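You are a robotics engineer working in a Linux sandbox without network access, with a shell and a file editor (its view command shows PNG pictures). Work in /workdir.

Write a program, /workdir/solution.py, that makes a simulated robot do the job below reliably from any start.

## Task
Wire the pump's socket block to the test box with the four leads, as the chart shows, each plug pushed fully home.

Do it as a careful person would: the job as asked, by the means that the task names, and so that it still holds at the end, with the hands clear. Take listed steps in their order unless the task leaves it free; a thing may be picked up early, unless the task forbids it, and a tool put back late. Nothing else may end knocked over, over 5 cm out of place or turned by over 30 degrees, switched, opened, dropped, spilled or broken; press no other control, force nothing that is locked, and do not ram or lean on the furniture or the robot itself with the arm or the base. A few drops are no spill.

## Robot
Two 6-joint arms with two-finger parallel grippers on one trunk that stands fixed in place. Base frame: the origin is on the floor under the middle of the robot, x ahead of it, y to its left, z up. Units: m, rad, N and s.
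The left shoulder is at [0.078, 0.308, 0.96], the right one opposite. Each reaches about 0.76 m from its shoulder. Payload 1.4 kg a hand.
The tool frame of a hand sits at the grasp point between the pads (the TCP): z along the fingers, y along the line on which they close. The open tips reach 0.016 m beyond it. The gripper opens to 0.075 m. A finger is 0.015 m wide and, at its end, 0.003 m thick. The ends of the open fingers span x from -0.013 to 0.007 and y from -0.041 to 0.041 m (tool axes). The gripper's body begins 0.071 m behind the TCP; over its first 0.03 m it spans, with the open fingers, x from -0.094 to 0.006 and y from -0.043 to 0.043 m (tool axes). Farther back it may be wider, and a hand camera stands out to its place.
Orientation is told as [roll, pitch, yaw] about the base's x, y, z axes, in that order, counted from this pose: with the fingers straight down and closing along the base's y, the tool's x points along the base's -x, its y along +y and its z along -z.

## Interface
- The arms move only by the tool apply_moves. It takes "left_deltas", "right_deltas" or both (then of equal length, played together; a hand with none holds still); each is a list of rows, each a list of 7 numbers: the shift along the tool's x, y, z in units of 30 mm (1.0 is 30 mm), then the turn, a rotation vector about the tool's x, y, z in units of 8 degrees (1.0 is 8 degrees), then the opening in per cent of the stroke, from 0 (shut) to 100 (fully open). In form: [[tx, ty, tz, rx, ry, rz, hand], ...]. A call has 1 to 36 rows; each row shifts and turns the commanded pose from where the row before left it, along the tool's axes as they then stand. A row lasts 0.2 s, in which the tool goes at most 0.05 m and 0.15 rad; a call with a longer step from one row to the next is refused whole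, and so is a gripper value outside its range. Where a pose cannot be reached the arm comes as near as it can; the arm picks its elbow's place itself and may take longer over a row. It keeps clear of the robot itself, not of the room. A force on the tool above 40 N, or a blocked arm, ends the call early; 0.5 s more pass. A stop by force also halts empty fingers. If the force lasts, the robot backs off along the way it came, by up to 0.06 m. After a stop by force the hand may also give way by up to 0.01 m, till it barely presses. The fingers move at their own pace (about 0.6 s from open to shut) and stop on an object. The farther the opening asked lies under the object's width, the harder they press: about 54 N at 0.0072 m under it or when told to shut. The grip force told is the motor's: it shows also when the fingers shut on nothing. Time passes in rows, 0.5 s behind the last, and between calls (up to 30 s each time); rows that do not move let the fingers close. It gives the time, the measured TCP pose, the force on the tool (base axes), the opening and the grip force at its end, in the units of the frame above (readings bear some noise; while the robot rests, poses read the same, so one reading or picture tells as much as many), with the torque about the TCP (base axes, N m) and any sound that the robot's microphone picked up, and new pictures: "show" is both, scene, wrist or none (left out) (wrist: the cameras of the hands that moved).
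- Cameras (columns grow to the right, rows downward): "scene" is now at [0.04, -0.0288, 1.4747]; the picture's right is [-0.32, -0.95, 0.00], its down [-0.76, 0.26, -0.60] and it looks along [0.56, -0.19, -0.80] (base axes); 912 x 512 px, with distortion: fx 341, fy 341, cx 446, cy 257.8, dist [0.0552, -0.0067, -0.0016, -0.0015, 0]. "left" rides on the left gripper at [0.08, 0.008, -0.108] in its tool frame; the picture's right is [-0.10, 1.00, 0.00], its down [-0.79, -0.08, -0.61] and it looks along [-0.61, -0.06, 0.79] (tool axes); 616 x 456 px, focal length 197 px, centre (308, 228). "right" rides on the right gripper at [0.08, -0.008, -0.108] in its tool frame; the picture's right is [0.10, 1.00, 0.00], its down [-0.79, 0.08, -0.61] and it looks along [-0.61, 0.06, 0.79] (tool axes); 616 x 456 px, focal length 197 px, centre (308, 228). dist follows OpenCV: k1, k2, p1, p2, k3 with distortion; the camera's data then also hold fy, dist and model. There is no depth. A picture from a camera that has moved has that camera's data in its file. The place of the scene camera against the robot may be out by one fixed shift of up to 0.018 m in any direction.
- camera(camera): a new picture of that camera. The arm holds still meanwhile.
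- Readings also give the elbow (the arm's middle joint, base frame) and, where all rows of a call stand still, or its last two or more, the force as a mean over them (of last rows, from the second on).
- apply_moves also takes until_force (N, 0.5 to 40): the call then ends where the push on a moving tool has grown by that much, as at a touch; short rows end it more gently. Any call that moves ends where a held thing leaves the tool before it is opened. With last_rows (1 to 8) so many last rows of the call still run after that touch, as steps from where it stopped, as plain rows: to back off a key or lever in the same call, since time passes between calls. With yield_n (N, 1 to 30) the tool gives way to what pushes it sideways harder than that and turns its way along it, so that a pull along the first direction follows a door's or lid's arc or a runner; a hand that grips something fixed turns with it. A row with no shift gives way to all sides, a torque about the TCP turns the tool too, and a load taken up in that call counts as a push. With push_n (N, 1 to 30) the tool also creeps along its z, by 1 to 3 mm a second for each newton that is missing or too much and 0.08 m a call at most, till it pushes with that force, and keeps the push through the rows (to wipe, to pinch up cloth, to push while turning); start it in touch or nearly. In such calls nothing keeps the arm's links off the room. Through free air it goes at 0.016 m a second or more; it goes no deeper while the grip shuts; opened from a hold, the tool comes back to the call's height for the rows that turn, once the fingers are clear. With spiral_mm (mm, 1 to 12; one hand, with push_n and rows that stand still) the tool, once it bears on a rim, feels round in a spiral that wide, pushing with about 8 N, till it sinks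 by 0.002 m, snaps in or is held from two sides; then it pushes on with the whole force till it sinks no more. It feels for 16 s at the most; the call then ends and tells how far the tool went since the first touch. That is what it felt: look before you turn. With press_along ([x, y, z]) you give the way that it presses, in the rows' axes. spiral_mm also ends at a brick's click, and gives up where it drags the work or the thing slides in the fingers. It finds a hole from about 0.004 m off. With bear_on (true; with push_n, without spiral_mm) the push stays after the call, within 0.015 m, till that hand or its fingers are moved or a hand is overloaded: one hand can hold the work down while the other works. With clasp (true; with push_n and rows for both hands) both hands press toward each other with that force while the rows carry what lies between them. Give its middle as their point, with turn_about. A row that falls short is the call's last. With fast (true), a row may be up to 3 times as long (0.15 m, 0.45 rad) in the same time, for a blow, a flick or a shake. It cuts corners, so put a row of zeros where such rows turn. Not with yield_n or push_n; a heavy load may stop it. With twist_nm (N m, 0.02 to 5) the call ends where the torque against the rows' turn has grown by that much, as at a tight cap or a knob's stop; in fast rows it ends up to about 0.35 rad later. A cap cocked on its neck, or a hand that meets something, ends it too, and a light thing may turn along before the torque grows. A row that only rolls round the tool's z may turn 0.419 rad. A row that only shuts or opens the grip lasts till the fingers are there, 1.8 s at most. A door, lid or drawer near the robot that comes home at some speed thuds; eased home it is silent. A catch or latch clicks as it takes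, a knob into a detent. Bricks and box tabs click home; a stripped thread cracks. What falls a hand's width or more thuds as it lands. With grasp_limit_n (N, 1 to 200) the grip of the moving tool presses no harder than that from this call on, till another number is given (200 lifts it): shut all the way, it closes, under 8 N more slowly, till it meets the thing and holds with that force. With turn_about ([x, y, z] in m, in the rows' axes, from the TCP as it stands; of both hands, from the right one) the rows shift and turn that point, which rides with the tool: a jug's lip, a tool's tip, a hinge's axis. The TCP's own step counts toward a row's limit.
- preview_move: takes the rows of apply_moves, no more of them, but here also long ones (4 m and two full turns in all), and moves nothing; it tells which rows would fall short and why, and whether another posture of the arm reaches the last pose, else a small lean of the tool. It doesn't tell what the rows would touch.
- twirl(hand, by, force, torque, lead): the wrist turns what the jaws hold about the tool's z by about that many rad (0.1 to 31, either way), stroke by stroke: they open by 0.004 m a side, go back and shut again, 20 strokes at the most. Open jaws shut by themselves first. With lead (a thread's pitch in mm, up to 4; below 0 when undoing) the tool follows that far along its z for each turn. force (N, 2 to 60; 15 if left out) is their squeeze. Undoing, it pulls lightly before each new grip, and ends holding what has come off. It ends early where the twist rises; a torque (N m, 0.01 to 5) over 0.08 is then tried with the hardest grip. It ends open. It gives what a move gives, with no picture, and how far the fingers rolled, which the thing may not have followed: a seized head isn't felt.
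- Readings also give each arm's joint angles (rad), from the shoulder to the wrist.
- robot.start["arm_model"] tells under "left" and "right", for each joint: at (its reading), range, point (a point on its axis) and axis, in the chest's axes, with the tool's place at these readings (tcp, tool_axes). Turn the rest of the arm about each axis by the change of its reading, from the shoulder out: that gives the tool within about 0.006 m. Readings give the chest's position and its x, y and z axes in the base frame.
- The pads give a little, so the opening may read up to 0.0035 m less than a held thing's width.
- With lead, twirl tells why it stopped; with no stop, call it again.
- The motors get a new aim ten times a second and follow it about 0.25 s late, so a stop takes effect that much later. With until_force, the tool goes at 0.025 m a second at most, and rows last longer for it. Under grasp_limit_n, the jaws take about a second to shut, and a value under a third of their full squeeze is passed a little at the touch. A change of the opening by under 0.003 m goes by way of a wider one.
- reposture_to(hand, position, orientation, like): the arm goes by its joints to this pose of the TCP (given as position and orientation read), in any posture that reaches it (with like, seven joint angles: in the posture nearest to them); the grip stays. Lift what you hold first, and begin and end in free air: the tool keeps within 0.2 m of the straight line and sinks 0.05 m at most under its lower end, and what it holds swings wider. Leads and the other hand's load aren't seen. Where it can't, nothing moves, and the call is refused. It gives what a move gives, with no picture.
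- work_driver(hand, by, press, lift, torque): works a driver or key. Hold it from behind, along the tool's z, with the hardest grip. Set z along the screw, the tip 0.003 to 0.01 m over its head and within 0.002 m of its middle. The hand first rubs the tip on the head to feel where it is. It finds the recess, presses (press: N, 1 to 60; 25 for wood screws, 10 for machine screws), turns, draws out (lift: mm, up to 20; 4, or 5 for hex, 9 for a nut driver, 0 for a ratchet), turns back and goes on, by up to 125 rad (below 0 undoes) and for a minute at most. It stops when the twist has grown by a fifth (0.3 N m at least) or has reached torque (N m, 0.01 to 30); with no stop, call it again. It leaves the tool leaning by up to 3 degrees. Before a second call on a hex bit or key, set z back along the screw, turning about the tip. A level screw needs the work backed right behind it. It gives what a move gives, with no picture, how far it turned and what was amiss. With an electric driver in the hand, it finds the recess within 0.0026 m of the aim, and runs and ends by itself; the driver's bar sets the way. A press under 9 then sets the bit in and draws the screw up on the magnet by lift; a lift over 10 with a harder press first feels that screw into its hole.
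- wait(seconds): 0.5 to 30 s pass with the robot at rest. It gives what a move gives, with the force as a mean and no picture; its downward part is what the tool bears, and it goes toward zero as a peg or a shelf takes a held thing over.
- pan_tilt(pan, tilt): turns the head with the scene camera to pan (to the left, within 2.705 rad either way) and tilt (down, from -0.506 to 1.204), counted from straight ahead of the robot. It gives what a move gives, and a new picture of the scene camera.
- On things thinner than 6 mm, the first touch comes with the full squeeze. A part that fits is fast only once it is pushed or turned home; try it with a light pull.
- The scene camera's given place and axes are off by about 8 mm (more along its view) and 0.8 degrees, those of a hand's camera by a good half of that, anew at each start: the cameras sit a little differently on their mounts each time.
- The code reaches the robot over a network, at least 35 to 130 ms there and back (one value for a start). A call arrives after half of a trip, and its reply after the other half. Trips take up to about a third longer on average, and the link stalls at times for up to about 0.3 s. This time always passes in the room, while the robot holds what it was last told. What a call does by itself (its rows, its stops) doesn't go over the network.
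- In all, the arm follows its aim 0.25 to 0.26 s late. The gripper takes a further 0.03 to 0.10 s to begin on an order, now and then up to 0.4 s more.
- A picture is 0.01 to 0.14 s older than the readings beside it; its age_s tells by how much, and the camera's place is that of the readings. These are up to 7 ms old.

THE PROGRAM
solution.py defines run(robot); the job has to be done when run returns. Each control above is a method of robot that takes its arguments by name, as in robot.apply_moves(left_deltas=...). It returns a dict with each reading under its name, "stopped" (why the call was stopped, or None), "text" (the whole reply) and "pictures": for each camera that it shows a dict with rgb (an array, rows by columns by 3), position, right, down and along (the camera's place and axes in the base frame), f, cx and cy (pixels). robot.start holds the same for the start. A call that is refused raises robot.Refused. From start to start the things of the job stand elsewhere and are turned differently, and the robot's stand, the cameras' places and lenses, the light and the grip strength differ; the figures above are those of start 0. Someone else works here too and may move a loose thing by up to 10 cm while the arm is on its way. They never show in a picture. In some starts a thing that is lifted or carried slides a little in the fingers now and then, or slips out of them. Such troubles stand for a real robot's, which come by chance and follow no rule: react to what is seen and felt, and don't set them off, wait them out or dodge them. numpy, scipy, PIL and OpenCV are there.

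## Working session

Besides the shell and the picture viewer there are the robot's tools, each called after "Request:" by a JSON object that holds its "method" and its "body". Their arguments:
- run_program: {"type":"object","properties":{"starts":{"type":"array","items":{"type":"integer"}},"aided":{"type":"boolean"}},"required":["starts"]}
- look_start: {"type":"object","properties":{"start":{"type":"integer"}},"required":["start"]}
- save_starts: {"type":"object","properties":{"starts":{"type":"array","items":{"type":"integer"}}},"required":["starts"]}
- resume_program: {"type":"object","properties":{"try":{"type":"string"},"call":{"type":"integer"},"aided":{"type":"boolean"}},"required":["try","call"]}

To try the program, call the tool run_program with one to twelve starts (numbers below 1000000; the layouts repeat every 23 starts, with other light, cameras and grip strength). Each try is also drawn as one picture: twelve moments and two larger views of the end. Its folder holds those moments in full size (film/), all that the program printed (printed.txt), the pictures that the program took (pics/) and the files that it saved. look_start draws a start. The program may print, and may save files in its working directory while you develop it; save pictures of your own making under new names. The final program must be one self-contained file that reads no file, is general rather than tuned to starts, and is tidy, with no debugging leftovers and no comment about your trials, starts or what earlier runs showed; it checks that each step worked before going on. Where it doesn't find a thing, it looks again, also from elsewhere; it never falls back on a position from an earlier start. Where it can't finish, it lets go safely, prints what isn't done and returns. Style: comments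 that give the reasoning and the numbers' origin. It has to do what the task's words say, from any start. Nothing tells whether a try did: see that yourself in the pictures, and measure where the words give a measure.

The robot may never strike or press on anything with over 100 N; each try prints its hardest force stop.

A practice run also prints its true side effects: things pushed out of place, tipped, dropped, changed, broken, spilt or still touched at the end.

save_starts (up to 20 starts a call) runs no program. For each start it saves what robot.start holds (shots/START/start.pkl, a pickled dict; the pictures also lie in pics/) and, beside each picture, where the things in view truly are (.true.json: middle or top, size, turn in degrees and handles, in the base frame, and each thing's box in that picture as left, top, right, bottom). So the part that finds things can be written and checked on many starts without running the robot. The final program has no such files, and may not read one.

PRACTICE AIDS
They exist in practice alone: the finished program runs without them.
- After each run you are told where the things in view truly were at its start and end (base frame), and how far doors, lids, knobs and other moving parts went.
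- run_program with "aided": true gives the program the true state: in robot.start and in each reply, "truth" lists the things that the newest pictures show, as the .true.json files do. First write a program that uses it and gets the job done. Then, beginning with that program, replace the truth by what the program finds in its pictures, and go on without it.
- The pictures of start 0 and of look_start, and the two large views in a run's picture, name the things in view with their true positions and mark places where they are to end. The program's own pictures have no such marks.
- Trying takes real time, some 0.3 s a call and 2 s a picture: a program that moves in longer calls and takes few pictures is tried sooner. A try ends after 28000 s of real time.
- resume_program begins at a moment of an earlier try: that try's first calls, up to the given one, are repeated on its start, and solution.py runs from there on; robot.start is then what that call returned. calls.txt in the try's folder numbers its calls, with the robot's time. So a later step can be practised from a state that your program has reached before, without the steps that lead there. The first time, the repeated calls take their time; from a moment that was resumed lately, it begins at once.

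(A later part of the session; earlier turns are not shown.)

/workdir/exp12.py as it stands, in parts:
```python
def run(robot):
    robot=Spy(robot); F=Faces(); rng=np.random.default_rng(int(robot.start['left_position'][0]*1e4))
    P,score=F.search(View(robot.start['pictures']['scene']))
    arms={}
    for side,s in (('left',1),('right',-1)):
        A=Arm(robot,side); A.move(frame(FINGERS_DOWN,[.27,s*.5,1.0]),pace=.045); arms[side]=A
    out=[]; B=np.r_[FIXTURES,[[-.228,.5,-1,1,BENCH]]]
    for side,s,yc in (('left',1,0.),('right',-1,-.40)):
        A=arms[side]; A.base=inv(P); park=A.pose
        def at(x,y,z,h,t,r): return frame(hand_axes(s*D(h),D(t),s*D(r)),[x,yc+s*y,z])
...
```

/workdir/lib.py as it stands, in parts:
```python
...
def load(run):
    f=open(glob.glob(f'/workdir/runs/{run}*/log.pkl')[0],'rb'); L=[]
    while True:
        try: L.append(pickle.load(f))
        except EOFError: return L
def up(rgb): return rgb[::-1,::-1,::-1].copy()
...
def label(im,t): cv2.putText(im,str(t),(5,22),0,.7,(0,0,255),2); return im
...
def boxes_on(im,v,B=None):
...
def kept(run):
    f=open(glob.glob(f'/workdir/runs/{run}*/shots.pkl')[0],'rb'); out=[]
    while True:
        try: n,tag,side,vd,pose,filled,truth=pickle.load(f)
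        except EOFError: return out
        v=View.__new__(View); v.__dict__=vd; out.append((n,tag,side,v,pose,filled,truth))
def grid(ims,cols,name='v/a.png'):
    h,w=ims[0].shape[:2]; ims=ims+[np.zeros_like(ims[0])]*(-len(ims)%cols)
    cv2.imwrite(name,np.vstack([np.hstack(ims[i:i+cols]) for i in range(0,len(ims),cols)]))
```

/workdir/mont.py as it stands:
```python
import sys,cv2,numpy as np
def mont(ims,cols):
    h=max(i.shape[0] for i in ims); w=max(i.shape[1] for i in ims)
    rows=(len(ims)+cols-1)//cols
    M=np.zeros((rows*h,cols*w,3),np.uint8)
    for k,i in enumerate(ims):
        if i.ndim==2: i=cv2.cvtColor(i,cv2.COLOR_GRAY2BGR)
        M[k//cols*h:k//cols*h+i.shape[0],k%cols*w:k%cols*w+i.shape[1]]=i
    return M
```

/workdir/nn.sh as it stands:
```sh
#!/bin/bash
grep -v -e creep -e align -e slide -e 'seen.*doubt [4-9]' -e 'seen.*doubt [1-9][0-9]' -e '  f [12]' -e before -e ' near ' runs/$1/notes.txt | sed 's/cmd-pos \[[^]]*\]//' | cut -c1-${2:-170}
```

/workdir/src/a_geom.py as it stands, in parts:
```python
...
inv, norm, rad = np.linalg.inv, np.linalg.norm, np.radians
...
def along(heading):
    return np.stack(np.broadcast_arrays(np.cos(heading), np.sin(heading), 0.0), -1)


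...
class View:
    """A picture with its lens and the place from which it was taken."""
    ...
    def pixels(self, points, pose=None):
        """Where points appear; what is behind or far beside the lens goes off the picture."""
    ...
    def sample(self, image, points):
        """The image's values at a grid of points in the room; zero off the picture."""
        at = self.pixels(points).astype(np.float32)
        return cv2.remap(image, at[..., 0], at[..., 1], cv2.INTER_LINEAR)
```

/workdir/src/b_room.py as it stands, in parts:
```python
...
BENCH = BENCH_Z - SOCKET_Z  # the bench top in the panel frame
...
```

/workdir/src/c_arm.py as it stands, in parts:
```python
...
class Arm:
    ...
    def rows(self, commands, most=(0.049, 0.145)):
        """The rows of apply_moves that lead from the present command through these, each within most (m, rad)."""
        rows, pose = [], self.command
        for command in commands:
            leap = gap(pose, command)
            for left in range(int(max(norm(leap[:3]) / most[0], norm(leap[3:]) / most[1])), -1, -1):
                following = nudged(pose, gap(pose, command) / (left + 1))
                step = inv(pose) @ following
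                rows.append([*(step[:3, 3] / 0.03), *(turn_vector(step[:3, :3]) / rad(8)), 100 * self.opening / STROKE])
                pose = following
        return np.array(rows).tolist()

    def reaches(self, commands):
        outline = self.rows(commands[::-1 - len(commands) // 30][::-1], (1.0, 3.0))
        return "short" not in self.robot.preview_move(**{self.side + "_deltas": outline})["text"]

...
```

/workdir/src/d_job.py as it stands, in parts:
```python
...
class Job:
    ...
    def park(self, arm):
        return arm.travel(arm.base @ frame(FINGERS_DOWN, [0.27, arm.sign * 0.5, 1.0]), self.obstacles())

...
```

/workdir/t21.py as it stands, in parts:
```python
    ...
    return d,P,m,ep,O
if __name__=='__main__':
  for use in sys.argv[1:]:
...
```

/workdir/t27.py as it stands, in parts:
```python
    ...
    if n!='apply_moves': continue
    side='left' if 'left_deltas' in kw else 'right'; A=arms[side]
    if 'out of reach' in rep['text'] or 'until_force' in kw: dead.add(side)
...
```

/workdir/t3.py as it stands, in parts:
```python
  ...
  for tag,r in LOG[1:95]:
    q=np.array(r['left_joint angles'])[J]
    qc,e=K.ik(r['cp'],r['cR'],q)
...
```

```bash
cd /workdir; F="-e costs -e down.pos -e profile -e shut.pos -e touch -e 8.N -e hover -e snap -e blocked -e in.hand -e carried.True -e pinched"; ./nn.sh 020_start6 150 | grep -v $F | head -90; cat runs/020_start3/notes.txt | grep -A12 '== red L' | cut -c1-150
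```

```text
31 right match 0.78 mount 0.22 fit 0.81 n 8 [  3.3 -15.5  -0.1  -0.7 -20.7  -2.9  -2.4   6.3  -5.7 -62.3   8.4  14.7   0.6  22.5   3.7]
58 left match 0.78 mount 0.09 fit 0.75 n 8 [ 20.  -20.2  -1.1  -1.8  -9.  -22.    9.7 -11.5   5.9  46.6  45.5 -81.5 -14.7   7.    2.8]
58 == green EARTH
61 view left (-20,175,200 h-0) truth (166,114,-38 h21 t90) (186,64,-38 h21 t90)
61    seen green (162,117,-38 h22) 0.80 35 doubt 0.0
61    seen green (181,66,-38 h-166) 0.72 0 doubt 1.5
61   do fit_plug 0.62 left ['(162,117,-38 h22)', '(153,116,-26 h2)']
100    seated EARTH [5.4] 0.82 truth (-16,-4,0 h0 t89) (204,48,-38 h-180 t90)
100 == green PE
104 view left (-20,175,200 h-0) truth (-16,-4,0 h0 t89) (204,48,-38 h-180 t90)
107 view left (20,315,180 h10) truth (-16,-4,0 h0 t89) (204,48,-38 h-180 t90)
110 view left (-100,275,160 h-0) truth (-16,-4,0 h0 t89) (204,48,-38 h-180 t90)
113 view left (-100,45,140 h-0) truth (-16,-4,0 h0 t89) (204,48,-38 h-180 t90)
116 view left (-110,-165,120 h-0) truth (-16,-4,0 h0 t89) (204,48,-38 h-180 t90)
121 view right (-110,-245,120 h-0) truth (-16,-4,0 h0 t89) (204,48,-38 h-180 t90)
124 view right (-100,-455,140 h-0) truth (-16,-4,0 h0 t89) (204,48,-38 h-180 t90)
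127 view right (-20,-585,200 h-0) truth (-16,-4,0 h0 t89) (204,48,-38 h-180 t90)
130 view right (-100,-685,160 h-0) truth (-16,-4,0 h0 t89) (204,48,-38 h-180 t90)
130 == yellow 12 uF
133 view right (-20,-585,200 h-0) truth (123,-500,-38 h-21 t90) (104,-550,-38 h-21 t90)
133    seen yellow (122,-495,-38 h-20) 0.85 38 doubt 0.0
133    seen yellow (104,-546,-38 h-22) 0.85 38 doubt 0.0
133   do fit_plug 0.47 right ['(122,-495,-38 h-20)', '(112,-494,-26 h0)']
180    seated 12 uF [4.3] 0.89 truth (-17,-379,0 h0 t91) (104,-550,-38 h-21 t90)
180 == yellow Z
184 view right (-20,-585,200 h-0) truth (-17,-379,0 h0 t91) (104,-550,-38 h-21 t90)
184    seen yellow (103,-546,-38 h-21) 0.83 19 doubt 0.0
184   do drag 1.23 right ['(103,-546,-38 h-21)', '(60,-533,-25 h-7)', '(20,-533,-25 h-10)']
193    dragged pos [  23.6 -531.2  -18.5]   F [0.3 0.5 2.1] w 0.0013
196 == yellow Z
199 view right (-20,-585,200 h-0) truth (-17,-379,0 h0 t91) (63,-545,-38 h-19 t90)
199    seen yellow (62,-541,-38 h-19) 0.84 14 doubt 0.0
199   do fit_plug 0.00 right ['(62,-541,-38 h-19)', '(52,-537,-26 h-19)']
237    seated Z [2.9] 0.84 truth (-17,-379,0 h0 t91) (-16,-139,0 h0 t90)
237 == blue V
240 view left (-20,175,200 h-0) truth (139,263,-38 h-32 t90) (111,217,-38 h-32 t90)
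240    seen blue (112,215,-38 h-32) 0.85 38 doubt 0.0
240    seen blue (144,259,-38 h-28) 0.83 38 doubt 0.0
240   do fit_plug 0.00 left ['(112,215,-38 h-32)', '(103,220,-26 h-32)']
259    carried False pos [-91.5  97.2  47.8]   F [ 4.4  1.3 -1.2] w 0.0124
259    PUT DOWN
265 == blue V
268 view left (-100,45,140 h-0) truth (138,258,-38 h-13 t90) (-83,92,-37 h-39 t85)
268    seen blue (-84,93,-38 h-41) 0.88 38 doubt 0.0
268    seen blue (139,260,-38 h-10) 0.83 38 doubt 0.0
268   do fit_plug 0.09 left ['(139,260,-38 h-10)', '(129,262,-26 h-10)']
287    carried False pos [-90.6  95.7  48.9]   F [ 3.7  0.2 -1.9] w 0.0117
287    PUT DOWN
293 == blue V
296 view left (-100,45,140 h-0) truth (-49,60,-37 h-76 t81) (-80,91,-38 h-46 t87)
296    seen blue (-51,58,-38 h-83) 0.87 38 doubt 0.0
296    seen blue (-80,90,-38 h140) 0.64 3 doubt 0.8
296   do fit_plug 0.07 left ['(-51,58,-38 h-83)', '(-52,67,-26 h-83)']
317    carried False pos [-91.1  67.7  48.9]   F [ 4.5 -0.5 -1.9] w 0.0117
317    PUT DOWN
323 == blue V
327 view left (-100,45,140 h-0) truth (-93,62,-36 h-58 t81) (-79,91,-38 h-49 t89)
327    seen blue (-95,62,-38 h-62) 0.86 38 doubt 0.0
327    seen blue (-82,92,-38 h-49) 0.85 38 doubt 0.0
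327   do fit_plug 0.56 left ['(-95,62,-38 h-62)', '(-97,72,-26 h-82)']
341    carried False pos [-101.4   68.1   21.9]   F [ 0.  -0.8 -3.7] w 0.0125
341    PUT DOWN
348 == blue V
352 view left (-100,45,140 h-0) truth (-94,63,-36 h-57 t81) (-80,91,-38 h-47 t89)
352    seen blue (-83,93,-38 h-47) 0.86 38 doubt 0.0
352    seen blue (-95,63,-38 h-61) 0.86 38 doubt 0.0
352   do fit_plug 0.92 left ['(-83,93,-38 h-47)', '(-90,99,-26 h-37)']
366    carried False pos [-93.6 102.1  21.9]   F [-0.6 -1.  -3.9] w 0.0118
366    PUT DOWN
372 == blue V
375 view left (-100,45,140 h-0) truth (-98,71,-36 h-58 t80) (-79,92,-38 h-38 t89)
375    seen blue (-81,93,-38 h-39) 0.88 38 doubt 0.0
375    seen blue (-99,70,-38 h-61) 0.86 38 doubt 0.0
375   do drag 1.62 left ['(-99,70,-38 h-61)', '(-110,155,-25 h72)', '(-128,223,-25 h72)']
384    dragged pos [-127.2  222.2  -20.6]   F [-0.7 -1.3  2.4] w 0.0022
387 == blue V
390 view left (-100,45,140 h-0) truth (-122,134,-39 h-62 t90) (-78,95,-38 h-44 t88)
390    seen blue (-79,96,-38 h-45) 0.89 38 doubt 0.0
390    seen blue (-124,138,-38 h-65) 0.76 38 doubt 0.0
390    seen blue (-136,171,-38 h110) 0.62 9 doubt 1.3
390   do fit_plug 0.07 left ['(-124,138,-38 h-65)', '(-128,147,-26 h-65)']
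404    carried False pos [-129.9  153.8   22.3]   F [ 0.8  0.1 -3.8] w 0.0121
404    PUT DOWN
410 == blue V
413 view left (-20,175,200 h-0) truth (-120,136,-38 h-63 t89) (-77,107,-37 h-41 t81)
413    seen blue (-77,105,-38 h-44) 0.87 1 doubt 1.0
416 view left (-100,45,140 h-0) truth (-120,136,-38 h-63 t89) (-77,107,-37 h-41 t81)
416    seen blue (-76,108,-38 h-47) 0.85 38 doubt 0.0
416    seen blue (-121,139,-38 h-65) 0.79 38 doubt 0.0
416   do drag -1.59 left ['(-121,139,-38 h-65)', '(-129,204,-25 h67)', '(-167,217,-25 h67)']
360 == red L
366 view right (-20,-585,200 h-0) truth (262,-563,-38 h3 t90) (264,-617,-38 h3 t90)
366    seen red (229,-556,-38 h-177) 0.48 0 doubt 6.2
366    seen red (227,-610,-38 h-176) 0.45 0 doubt 7.1
366    seen red (51,-603,-38 h-84) 0.28 22 doubt 9.6
369 view right (-100,-685,160 h-0) truth (262,-563,-38 h3 t90) (264,-617,-38 h3 t90)
372 view right (-100,-455,140 h-0) truth (262,-563,-38 h3 t90) (264,-617,-38 h3 t90)
375 view right (-110,-245,120 h-0) truth (262,-563,-38 h3 t90) (264,-617,-38 h3 t90)
375    seen red (48,-589,-38 h-90) 0.28 0 doubt 11.4
375    seen red (90,-544,-38 h14) 0.23 7 doubt 11.0
380 view left (-110,-165,120 h-0) truth (262,-563,-38 h3 t90) (264,-617,-38 h3 t90)
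383 view left (-100,45,140 h-0) truth (262,-563,-38 h3 t90) (264,-617,-38 h3 t90)
386 view left (-20,175,200 h-0) truth (262,-563,-38 h3 t90) (264,-617,-38 h3 t90)
```

```bash
cd /workdir; cat > t28.py <<'E'
from lib import *
for run,a,b in (('020_start1',333,346),('020_start6',248,261),('020_start16',480,492)):
    L=load(run)
    print(run)
    for i in range(a,b):
        n,kw,r=L[i]
        if n=='preview_move': print(i,n,len(kw['left_deltas']),r['text'][:420].replace('\n',' | '))
        elif n=='apply_moves': print(i,n,len(kw['left_deltas']),np.array(r['left_position']),np.array(r['left_joint angles']),np.array(r['right_position']))
E
python3 t28.py
cat > t29.py <<'E'
from lib import *
K=kept(sys.argv[1]); want=[int(x) for x in sys.argv[2:]]
ims=[label(up(k[3].rgb),f'{k[0]} {k[1]}') for k in K if k[0] in want]
grid(ims,min(len(ims),3))
E
python3 t29.py 020_start3 366 369 372
```

```text
020_start1
333 preview_move 6 every row is in reach
334 apply_moves 7 [0.67 0.26 0.81] [ 0.05  0.97  0.    1.26  0.12  1.47 -0.15] [ 0.48 -0.06  0.84]
335 preview_move 24 every row is in reach
336 apply_moves 24 [0.4  0.18 0.84] [ 0.44  0.14  0.    2.47 -0.22  1.88  0.29] [ 0.48 -0.06  0.84]
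337 preview_move 14 left hand would fall short: row 9, 10, 11, 12 (row 9: the arm would meet the other arm; short by 0.012 m and 0.0 rad; no clear posture reaches the last pose from here; it does with the tool turned by [0.0, -0.262, 0.0] rad about the base axes)
338 preview_move 15 left hand would fall short: row 10, 11, 12, 13, 14 (row 10: the arm would meet the other arm; short by 0.007 m and 0.0 rad; no clear posture reaches the last pose from here; it does with the tool turned by [0.0, -0.262, 0.0] rad about the base axes)
339 preview_move 16 left hand would fall short: row 10, 11, 12, 13, 14, 15 (row 10: the arm would meet the other arm; short by 0.005 m and 0.0 rad; no clear posture reaches the last pose from here; it does with the tool turned by [0.0, -0.262, 0.0] rad about the base axes)
340 preview_move 15 left hand would fall short: row 7, 8, 9, 10 (row 7: the arm would meet the other arm; short by 0.025 m and 0.0 rad; no clear posture reaches the last pose from here; it does with the tool turned by [0.0, -0.262, 0.0] rad about the base axes)
341 preview_move 24 left hand would fall short: row 15, 16, 17, 18, 22, 23 (row 15: the arm would meet the other arm; short by 0.015 m and 0.0 rad; no clear posture reaches the last pose from here; it does with the tool turned by [0.0, -0.262, 0.0] rad about the base axes)
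342 preview_move 28 left hand would fall short: row 16, 17, 18, 19, 20, 22, 23, 24 (row 16: the arm would meet the other arm; short by 0.013 m and 0.0 rad; no clear posture reaches the last pose from here; it does with the tool turned by [0.0, -0.262, 0.0] rad about the base axes)
343 preview_move 28 left hand would fall short: row 18, 19, 20, 21, 22, 23, 24 (row 18: the arm would meet the other arm; short by 0.015 m and 0.0 rad; no clear posture reaches the last pose from here; it does with the tool turned by [0.0, -0.262, 0.0] rad about the base axes)
344 preview_move 15 left hand would fall short: row 9, 10, 11, 12, 13, 14, 15 (row 9: the arm would meet the other arm; short by 0.016 m and 0.0 rad; no clear posture reaches the last pose from here; it does with the tool turned by [0.0, -0.262, 0.0] rad about the base axes)
345 preview_move 8 every row is in reach
020_start6
248 preview_move 6 every row is in reach
249 apply_moves 6 [0.59 0.36 0.81] [-0.26  0.79  0.    1.55  0.17  0.99 -0.56] [ 0.47 -0.01  0.84]
250 preview_move 17 every row is in reach
251 apply_moves 17 [0.4  0.23 0.84] [ 0.23  0.06  0.    2.58 -0.29  1.7   0.27] [ 0.47 -0.01  0.84]
252 preview_move 13 left hand would fall short: row 10, 11, 12 (row 10: the arm would meet the other arm; short by 0.017 m and 0.0 rad; no clear posture reaches the last pose from here; it does with the tool turned by [-0.192, -0.035, -0.175] rad about the base axes)
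253 preview_move 14 left hand would fall short: row 11, 12, 13 (row 11: the arm would meet the other arm; short by 0.015 m and 0.0 rad; no clear posture reaches the last pose from here; it does with the tool turned by [-0.192, -0.035, -0.175] rad about the base axes)
254 preview_move 17 left hand would fall short: row 12, 13, 14, 15, 16 (row 12: the arm would meet the other arm; short by 0.019 m and 0.0 rad; no clear posture reaches the last pose from here; it does with the tool turned by [-0.192, -0.035, -0.175] rad about the base axes)
255 preview_move 29 left hand would fall short: row 14, 15, 16, 17, 18, 19 (row 14: the arm would meet the other arm; short by 0.013 m and 0.0 rad; no clear posture reaches the last pose from here; it does with the tool turned by [-0.175, -0.035, -0.192] rad about the base axes)
256 preview_move 24 left hand would fall short: row 16, 17, 18, 19 (row 16: the arm would meet the other arm; short by 0.012 m and 0.0 rad; no clear posture reaches the last pose from here; it does with the tool turned by [-0.192, -0.035, -0.175] rad about the base axes)
257 preview_move 25 left hand would fall short: row 16, 17, 18, 19, 20, 21, 22, 23, 24 (row 16: the arm would meet the other arm; short by 0.017 m and 0.0 rad; no clear posture reaches the last pose from here; it does with the tool turned by [-0.175, -0.035, -0.192] rad about the base axes)
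258 preview_move 15 left hand would fall short: row 10, 11, 12, 13 (row 10: the arm would meet the other arm; short by 0.027 m and 0.0 rad; no clear posture reaches the last pose from here; it does with the tool turned by [-0.192, -0.035, -0.175] rad about the base axes)
259 preview_move 28 left hand would fall short: row 17, 18, 19, 20, 21, 22, 23 (row 17: the arm would meet the other arm; short by 0.016 m and 0.0 rad; no clear posture reaches the last pose from here; it does with the tool turned by [-0.192, -0.035, -0.175] rad about the base axes)
260 preview_move 8 every row is in reach
020_start16
480 preview_move 6 every row is in reach
481 apply_moves 6 [0.61 0.26 0.81] [0.15 0.83 0.   1.48 0.17 1.98 0.55] [ 0.48 -0.1   0.84]
482 preview_move 14 every row is in reach
483 apply_moves 14 [0.41 0.13 0.83] [ 0.56  0.24  0.    2.33 -0.11  1.92  0.47] [ 0.48 -0.1   0.84]
484 preview_move 15 left hand would fall short: row 10, 11, 12, 13, 14 (row 10: the arm would meet the other arm; short by 0.012 m and 0.0 rad; no clear posture reaches the last pose from here; it does with the tool turned by [-0.122, -0.192, -0.122] rad about the base axes)
485 preview_move 16 left hand would fall short: row 10, 11, 12, 13, 14 (row 10: the arm would meet the other arm; short by 0.008 m and 0.0 rad; no clear posture reaches the last pose from here; it does with the tool turned by [-0.122, -0.192, -0.122] rad about the base axes)
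486 preview_move 16 left hand would fall short: row 10, 11, 12, 13 (row 10: the arm would meet the other arm; short by 0.011 m and 0.0 rad; no clear posture reaches the last pose from here; it does with the tool turned by [0.0, -0.262, 0.017] rad about the base axes)
487 preview_move 16 left hand would fall short: row 7, 8, 9, 10, 11 (row 7: the arm would meet the other arm; short by 0.018 m and 0.0 rad; no clear posture reaches the last pose from here; it does with the tool turned by [-0.367, -0.035, -0.367] rad about the base axes)
488 preview_move 19 left hand would fall short: row 12, 13, 14, 15, 16, 17 (row 12: the arm would meet the other arm; short by 0.019 m and 0.0 rad; no clear posture reaches the last pose from here; it does with the tool turned by [0.0, -0.262, 0.0] rad about the base axes)
489 preview_move 23 left hand would fall short: row 12, 13, 14, 15, 17, 18, 19, 20, 21, 22 (row 12: the arm would meet the other arm; short by 0.014 m and 0.0 rad; no clear posture reaches the last pose from here; it does with the tool turned by [-0.367, -0.035, -0.367] rad about the base axes)
490 preview_move 24 left hand would fall short: row 15, 16, 17, 18, 19, 20, 21, 22, 23 (row 15: the arm would meet the other arm; short by 0.023 m and 0.0 rad; no clear posture reaches the last pose from here; it does with the tool turned by [0.0, -0.262, 0.0] rad about the base axes)
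491 preview_move 25 left hand would fall short: row 14, 15, 16, 17, 20, 21, 22, 23, 24 (row 14: the arm would meet the other arm; short by 0.021 m and 0.0 rad; no clear posture reaches the last pose from here; it does with the tool turned by [-0.367, -0.035, -0.367] rad about the base axes)
```

View /workdir/v/a.png

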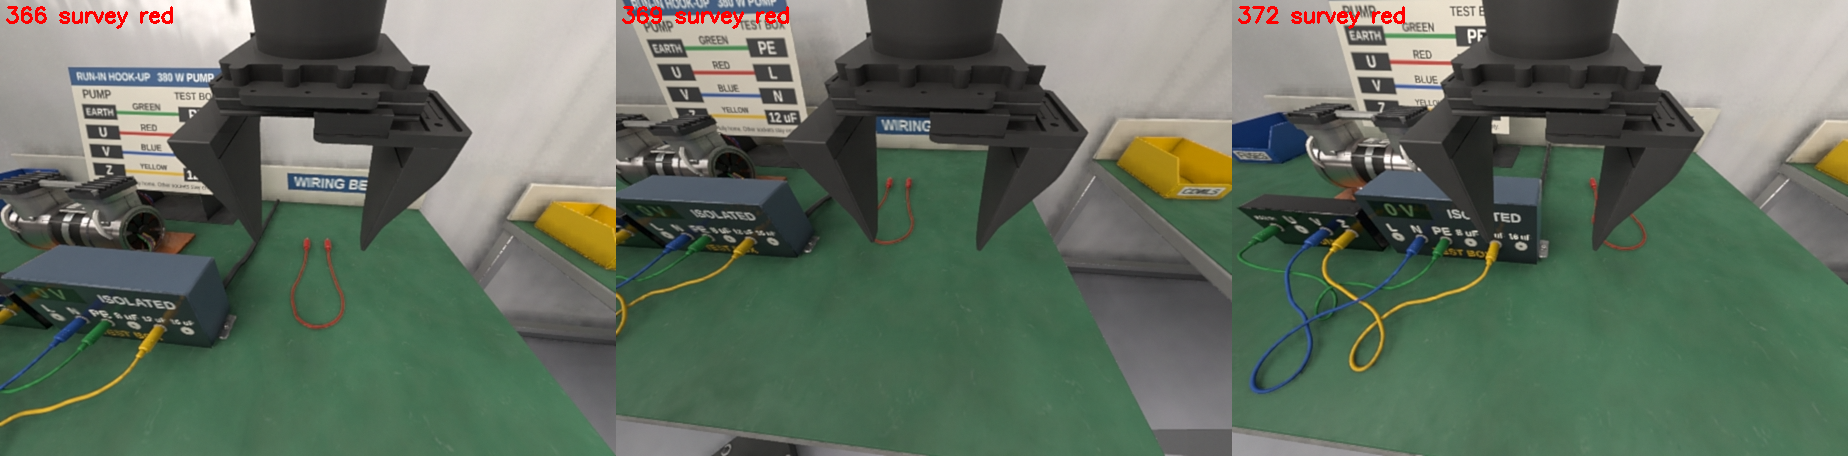

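```bash
cd /workdir
cat t25.py; cat > t28.py <<'E'
from lib import *
for run,a,b in (('020_start1',290,298),('020_start6',233,241),('020_start3',277,288)):
    L=load(run)
    print(run)
    for i in range(a,b):
        n,kw,r=L[i]
        if n=='preview_move': print(i,n,list(kw),r['text'][:300].replace('\n',' | '))
        elif n=='apply_moves': print(i,n,[(k,len(v)) for k,v in kw.items()],np.array(r['right_position']),np.array(r['right_joint angles']))
E
python3 t28.py; cat shots/0/*scene*.true.json 2>/dev/null | head -c 2500; ls shots/0 shots/0/*
```

```text
from lib import *
exec(open('dev.py').read())
def note(*a): pass
P=pickle.load(open('v/panels.pkl','rb'))
class S:
    def crowding(s,*a): return 0
for s in range(23):
    class R: start=pickle.load(open(f'shots/{s}/start.pkl','rb'))
    t=json.load(open(glob.glob(f'shots/{s}/pics/*scene.true.json')[0]))
    t=t if isinstance(t,list) else t['things']
    p=P[s][0] if isinstance(P[s],tuple) else P[s]
    J=Job(R); J.panel=frame(np.eye(3),[.491,p[1,3],.785])
    for a in J.arms: a.base=inv(J.panel)
    out=[]; t0=time.time()
    for c in CHART:
        for x in t:
            if x['name']==c+' plug':
                h=rad(x['yaw']+90); q=np.array(x['centre'])-J.panel[:3,3]-.008*along(h); plug=lying(q[0],q[1],h)
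                able=[a for a in J.arms if J.roll_for(a,CHART[c][0]) is not None]
                g=[w[0] for w in J.grasps(S(),plug,able)]
                if g: out.append('%s %.1f'%(c[0],min(g)))
                else:
                    line=[lying(*carry(plug,[-.038-.01*i,0,0])[:2],h,CABLE_RADIUS) for i in range(16)]
                    d=sorted(J.drags(S(),c,plug,line,able),key=lambda w:w[0])
                    out.append('%s DRAG %s'%(c[0],'%.1f'%d[0][0] if d else '-'))
    print(s,' | '.join(out),'%.0fs'%(time.time()-t0),[ [None if (r:=J.roll_for(a,k)) is None else round(np.degrees(r)) for a in J.arms] for k in ('PE','N','U')])
020_start1
291 apply_moves [('right_deltas', 1)] [ 0.48 -0.06  0.79] [0.63 0.67 0.   1.83 0.04 1.98 0.48]
292 preview_move ['right_deltas'] every row is in reach
293 apply_moves [('right_deltas', 6)] [ 0.48 -0.06  0.84] [0.63 0.57 0.   1.78 0.18 1.98 0.47]
295 preview_move ['left_deltas'] every row is in reach
296 apply_moves [('left_deltas', 12)] [ 0.48 -0.06  0.84] [0.63 0.57 0.   1.78 0.19 1.98 0.47]
020_start6
234 apply_moves [('right_deltas', 1)] [ 0.47 -0.01  0.79] [0.72 0.77 0.   1.64 0.18 2.02 0.55]
235 preview_move ['right_deltas'] every row is in reach
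236 apply_moves [('right_deltas', 6)] [ 0.47 -0.01  0.84] [0.72 0.68 0.   1.59 0.33 2.02 0.55]
238 preview_move ['left_deltas'] every row is in reach
239 apply_moves [('left_deltas', 10)] [ 0.47 -0.01  0.84] [0.72 0.68 0.   1.59 0.33 2.02 0.55]
020_start3
278 apply_moves [('right_deltas', 1)] [0.47 0.01 0.81] [0.77 0.71 0.   1.73 0.04 2.13 0.59]
279 preview_move ['right_deltas'] every row is in reach
280 apply_moves [('right_deltas', 6)] [0.47 0.   0.85] [0.76 0.62 0.   1.68 0.17 2.13 0.58]
282 preview_move ['right_deltas'] every row is in reach
283 apply_moves [('right_deltas', 24)] [ 0.41 -0.42  1.01] [-0.21  0.27  0.    1.43  1.17  1.79 -0.26]
284 apply_moves [('right_deltas', 7)] [ 0.27 -0.51  1.  ] [-0.67  0.17  0.    1.54  1.36  1.62 -0.69]
285 preview_move ['left_deltas'] every row is in reach
286 apply_moves [('left_deltas', 10)] [ 0.27 -0.51  1.  ] [-0.67  0.17  0.    1.54  1.37  1.62 -0.7 ]
shots/0/start.pkl

shots/0:
pics
start.pkl

shots/0/pics:
000_left.json
000_left.png
000_left.true.json
000_right.json
000_right.png
000_right.true.json
000_scene.json
000_scene.png
000_scene.true.json
```

```bash
cd /workdir; cat > t30.py <<'E'
from lib import *
P=pickle.load(open('v/panels.pkl','rb'))
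for s in range(23):
    t=json.load(open(glob.glob(f'shots/{s}/pics/*scene.true.json')[0]))
    t=t if isinstance(t,list) else t['things']
    p=P[s][0] if isinstance(P[s],tuple) else P[s]
    o=np.array([.491,p[1,3],.785]); out=[]
    for c in ('blue','green','yellow','red'):
        for x in t:
            if x['name']==c+' plug':
                h=rad(x['yaw']+90); q=np.array(x['centre'])-o-.008*along(h)
                out.append('%s(%3.0f,%4.0f h%3.0f)'%(c[0],q[0]*1000,q[1]*1000,np.degrees(h)))
    print('%2d y0 %3.0f'%(s,o[1]*1000),' '.join(out))
print([ (x['name'],x.get('centre'),x.get('size')) for x in t if 'plug' not in x['name']])
E
python3 t30.py; python3 t29.py 020_start1 61 105 108 111 114 297
```

```text
 0 y0 141 b( 21, 259 h 39) b( 55, 216 h 36) g( 80, 100 h  8) g( 88,  47 h  7) y(198,-502 h  7) y(205,-556 h  7) r( 41,-664 h -8) r( 33,-717 h -8)
 1 y0  70 b(268, 233 h-17) b(252, 182 h-17) g(128, 128 h 16) g(142,  76 h 16) y(224,-478 h-38) y(191,-520 h-38) r( 37,-624 h 17) r( 53,-675 h 17)
 2 y0 151 b(180, 222 h 11) b(189, 169 h 10) g( 70,  58 h-30) g( 28,  31 h-36) y(198,-503 h  3) y(200,-557 h  2) r(130,-589 h-22) r(109,-639 h-22)
 3 y0 139 b( 47, 263 h-33) b( 17, 217 h-33) g(210, 110 h-18) g(193,  59 h-18) y(160,-495 h-17) y(144,-545 h-16) r(262,-562 h  3) r(264,-616 h  3)
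 4 y0  57 b(188, 180 h 12) b(199, 127 h 12) g( 43, 142 h  9) g( 53,  88 h 10) y(137,-424 h  8) y(149,-477 h  6) r(208,-517 h-17) r(192,-569 h-17)
 5 y0 126 b(239, 233 h-29) b(212, 186 h-29) g(235, 113 h  2) y(148,-474 h -7) y(141,-527 h -7) r( 49,-641 h -6) r( 43,-695 h -6)
 6 y0 112 b(139, 290 h-32) b(111, 244 h-32) g(166, 141 h 21) g(186,  91 h 21) y(123,-473 h-21) y(104,-523 h-21) r(216,-478 h 35) r(247,-521 h 35)
 7 y0 122 b(110, 244 h 32) b(139, 198 h 32) g(157, 120 h 23) g(178,  71 h 23) r( 10,-627 h 12) r( 25,-642 h 29)
 8 y0 135 b( 33, 226 h -1) b( 32, 172 h -1) g(118, 117 h 21) g(136,  67 h 21) y(110,-449 h-22) y( 90,-499 h-22) r(214,-511 h 14) r(228,-563 h 14)
 9 y0 137 b(171, 251 h -2) b(169, 197 h -2) g(  5, 105 h 24) g( 27,  55 h 24) y(173,-483 h  4) y(177,-537 h  4) r(122,-587 h  5) r(127,-640 h  5)
10 y0 116 b( 82, 274 h 35) b(113, 230 h 35) g( 59, 136 h  8) g( 67,  82 h  9) y( -1,-532 h 11) y(  9,-585 h 11) r(245,-476 h 36) r(277,-519 h 36)
11 y0 238 b(275, 238 h-14) b(261, 186 h-14) g(156, 153 h  3) g(159, 100 h  3) y(162,-529 h 22) y(182,-579 h 22) r( 56,-653 h 17) r( 71,-705 h 17)
12 y0 125 b( 41, 228 h 39) b( 75, 187 h 39) g(160, 136 h  3) g(163,  82 h  3) y(131,-512 h  0) y(131,-565 h  0) r(224,-559 h-27) r(200,-607 h-27)
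13 y0 200 b( 80, 249 h 36) b(111, 206 h 36) g( 44, 115 h 33) g( 73,  70 h 33) y( 31,-565 h -1) y( 30,-619 h -1) r(115,-660 h 28) r(141,-707 h 28)
14 y0 148 b(212, 248 h 28) b(238, 201 h 28) g( 90,  56 h-17) g( 75,   5 h-17) y(157,-529 h 22) r(191,-633 h-24) r(168,-682 h-22)
15 y0 187 b( 51, 243 h  8) b( 58, 189 h  8) g( 66, 137 h  6) g( 71,  83 h  6) y(204,-481 h-18) y(187,-531 h-18) r( 25,-649 h-27) r( -0,-697 h-27)
16 y0  24 b( 97, 283 h 28) b(123, 235 h 28) g(176, 142 h 19) g(193,  91 h 19) y(188,-506 h 21) r(120,-678 h-31)
17 y0 115 b( 69, 245 h 12) b( 79, 193 h 11) g( 74,  95 h-10) g( 68,  52 h -7) y( 92,-476 h-14) y( 79,-528 h-14) r(236,-548 h  3) r(239,-601 h  3)
18 y0 130 b(243, 145 h-10) b(234,  93 h-10) g(100, 154 h-20) g( 82, 104 h-20) r(243,-487 h-16) r(228,-539 h-16)
19 y0  34 b(182, 190 h -2) b(181, 136 h -2) g(101, 147 h-13) g( 89,  95 h-13) y( 66,-496 h  7) y( 73,-549 h  7) r(251,-506 h-34) r(221,-550 h-34)
20 y0 114 b(183, 299 h -4) b(180, 246 h -4) g( 67, 109 h 17) g( 83,  58 h 18) y(144,-451 h-15) y(130,-503 h-15) r( 89,-548 h -8) r( 81,-601 h -8)
21 y0 162 b( 76, 263 h 16) b( 90, 212 h 16) g(227, 157 h-15) g(213, 105 h-15) y(146,-485 h 21) r( 75,-612 h 33) r(105,-657 h 33)
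22 y0 142 b(216, 239 h-29) b(190, 192 h-29) g( 64, 138 h -4) g( 60,  84 h -4) y( 45,-490 h  1) y( 46,-544 h  1) r(172,-595 h-32) r(144,-641 h-32)
[('green test lead', [0.43, 0.262, 0.743], None), ('red test lead', [0.533, -0.465, 0.743], None), ('blue test lead', [0.587, 0.418, 0.743], None), ('yellow test lead', [0.414, -0.378, 0.743], None)]
```

View /workdir/v/a.png

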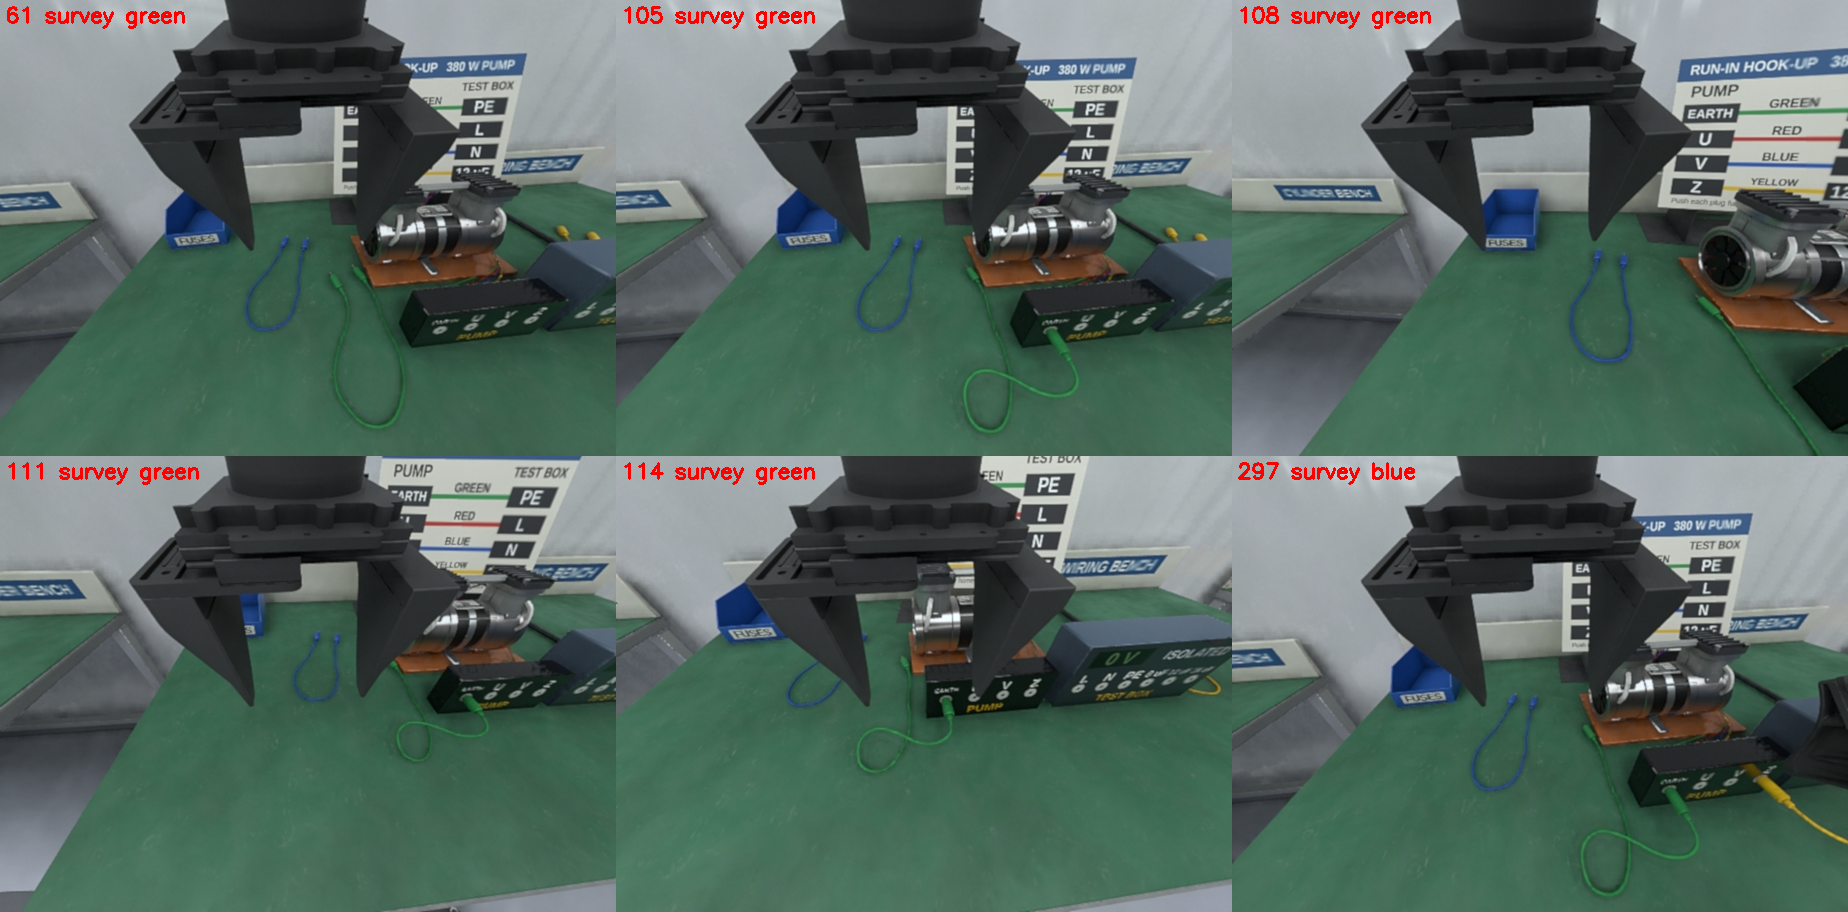

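```bash
cd /workdir; cat > t31.py <<'E'
from lib import *
# top-down rectified maps at height z
def top(v,z,x0=-.1,x1=.45,y0=-.2,y1=.4,c=.001):
    r,cc=np.indices((round((x1-x0)/c),round((y1-y0)/c)))
    g=np.dstack([x1-r*c,y1-cc*c,np.full(r.shape,z)])
    im=v.sample(v.rgb[...,::-1].copy(),g)
    for x in np.arange(x0,x1,.05): cv2.line(im,(0,round((x1-x)/c)),(8,round((x1-x)/c)),(0,255,255),1); cv2.putText(im,'%.0f'%(x*1000),(8,round((x1-x)/c)+4),0,.35,(0,255,255))
    for y in np.arange(y0,y1,.05): cv2.putText(im,'%.0f'%(y*1000),(round((y1-y)/c)-10,20),0,.35,(0,255,255))
    for x in np.arange(x0,x1,.05):
        for y in np.arange(y0,y1,.05): cv2.circle(im,(round((y1-y)/c),round((x1-x)/c)),1,(0,255,255),-1)
    return im
if __name__=='__main__':
    ims=[]
    for run in ('020_start1','020_start3','020_start6','020_start16','019','017'):
        try: k=[k for k in kept(run) if k[1].startswith('survey')][0]
        except Exception as e: print(run,e); continue
        ims.append(label(top(k[3],BENCH+.012),run))
    grid(ims,3)
E
python3 t31.py
```

```text
017 list index out of range
```

View /workdir/v/a.png

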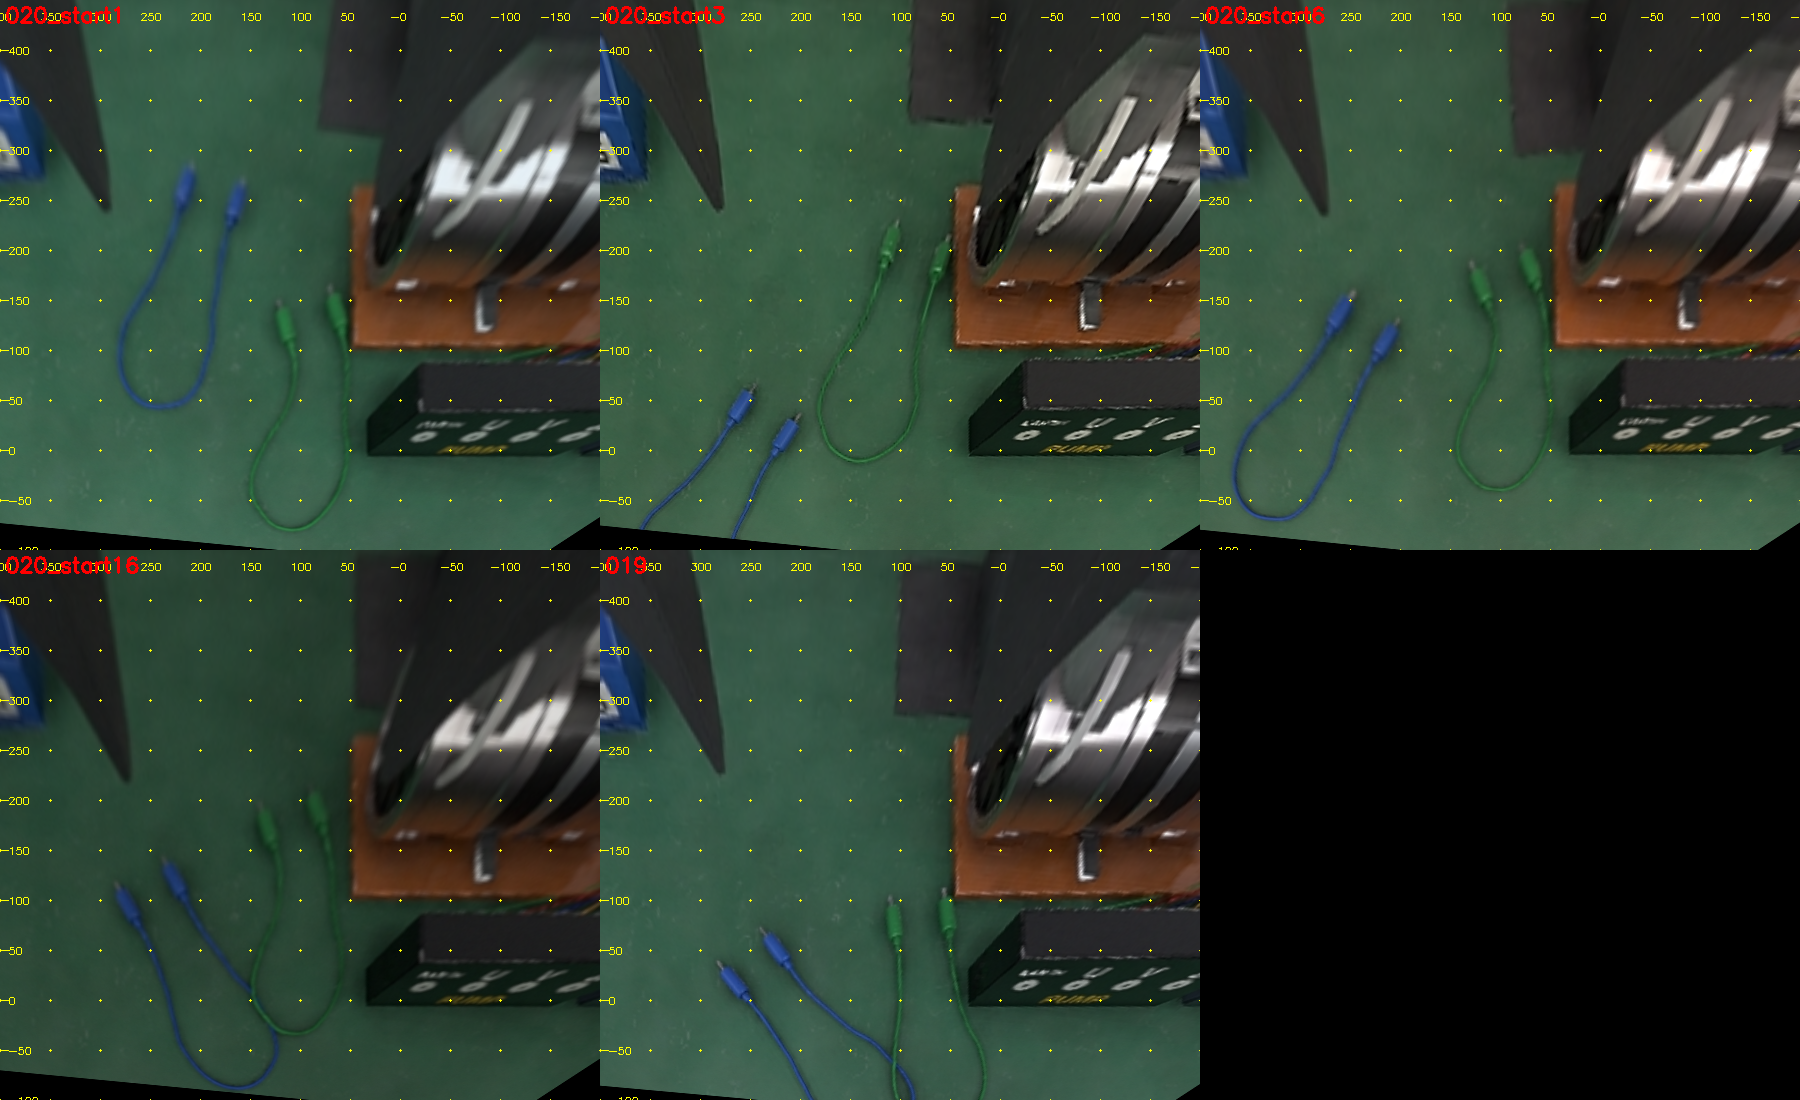

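```bash
cd /workdir; cat > t32.py <<'E'
from lib import *
B=np.array([[0.000, 0.048, -0.165, 0.030, 0.040],[0.000, 0.073, -0.440, -0.190, 0.080],[0.103,0.265,-0.235,0.047,-0.030],[0.135,0.235,-0.215,0.040,0.085],[0.135,0.235,-0.19,0.02,0.16],
 [0.000,0.06,-0.458,-0.44,-0.02],[0.27,0.42,0.35,0.48,0.03],[0.285,0.45,-0.33,0.11,-0.035]])
ims=[]
for run,ns in (('020_start1',(108,114,117,128)),('020_start3',(366,392))):
    for k in kept(run):
        if k[0] in ns:
            v=k[3]; s=2
            im=cv2.resize(v.rgb,None,fx=s,fy=s,interpolation=cv2.INTER_CUBIC)
            w=View.__new__(View); w.__dict__=dict(v.__dict__); w.focal=v.focal*s; w.centre=(v.centre+.5)*s-.5
            boxes_on(im,w,B); c=w.pixels(np.array([.12,-.1 if k[2]=='left' else -.3,.03])); im=up(im); x=int(np.clip(im.shape[1]-c[0]-320,0,im.shape[1]-640)); y=int(np.clip(im.shape[0]-c[1]-260,0,im.shape[0]-480))
            ims.append(label(im[y:y+480,x:x+640].copy(),k[0]))
grid(ims,3)
E
python3 t32.py
```

```text
(no output)
```

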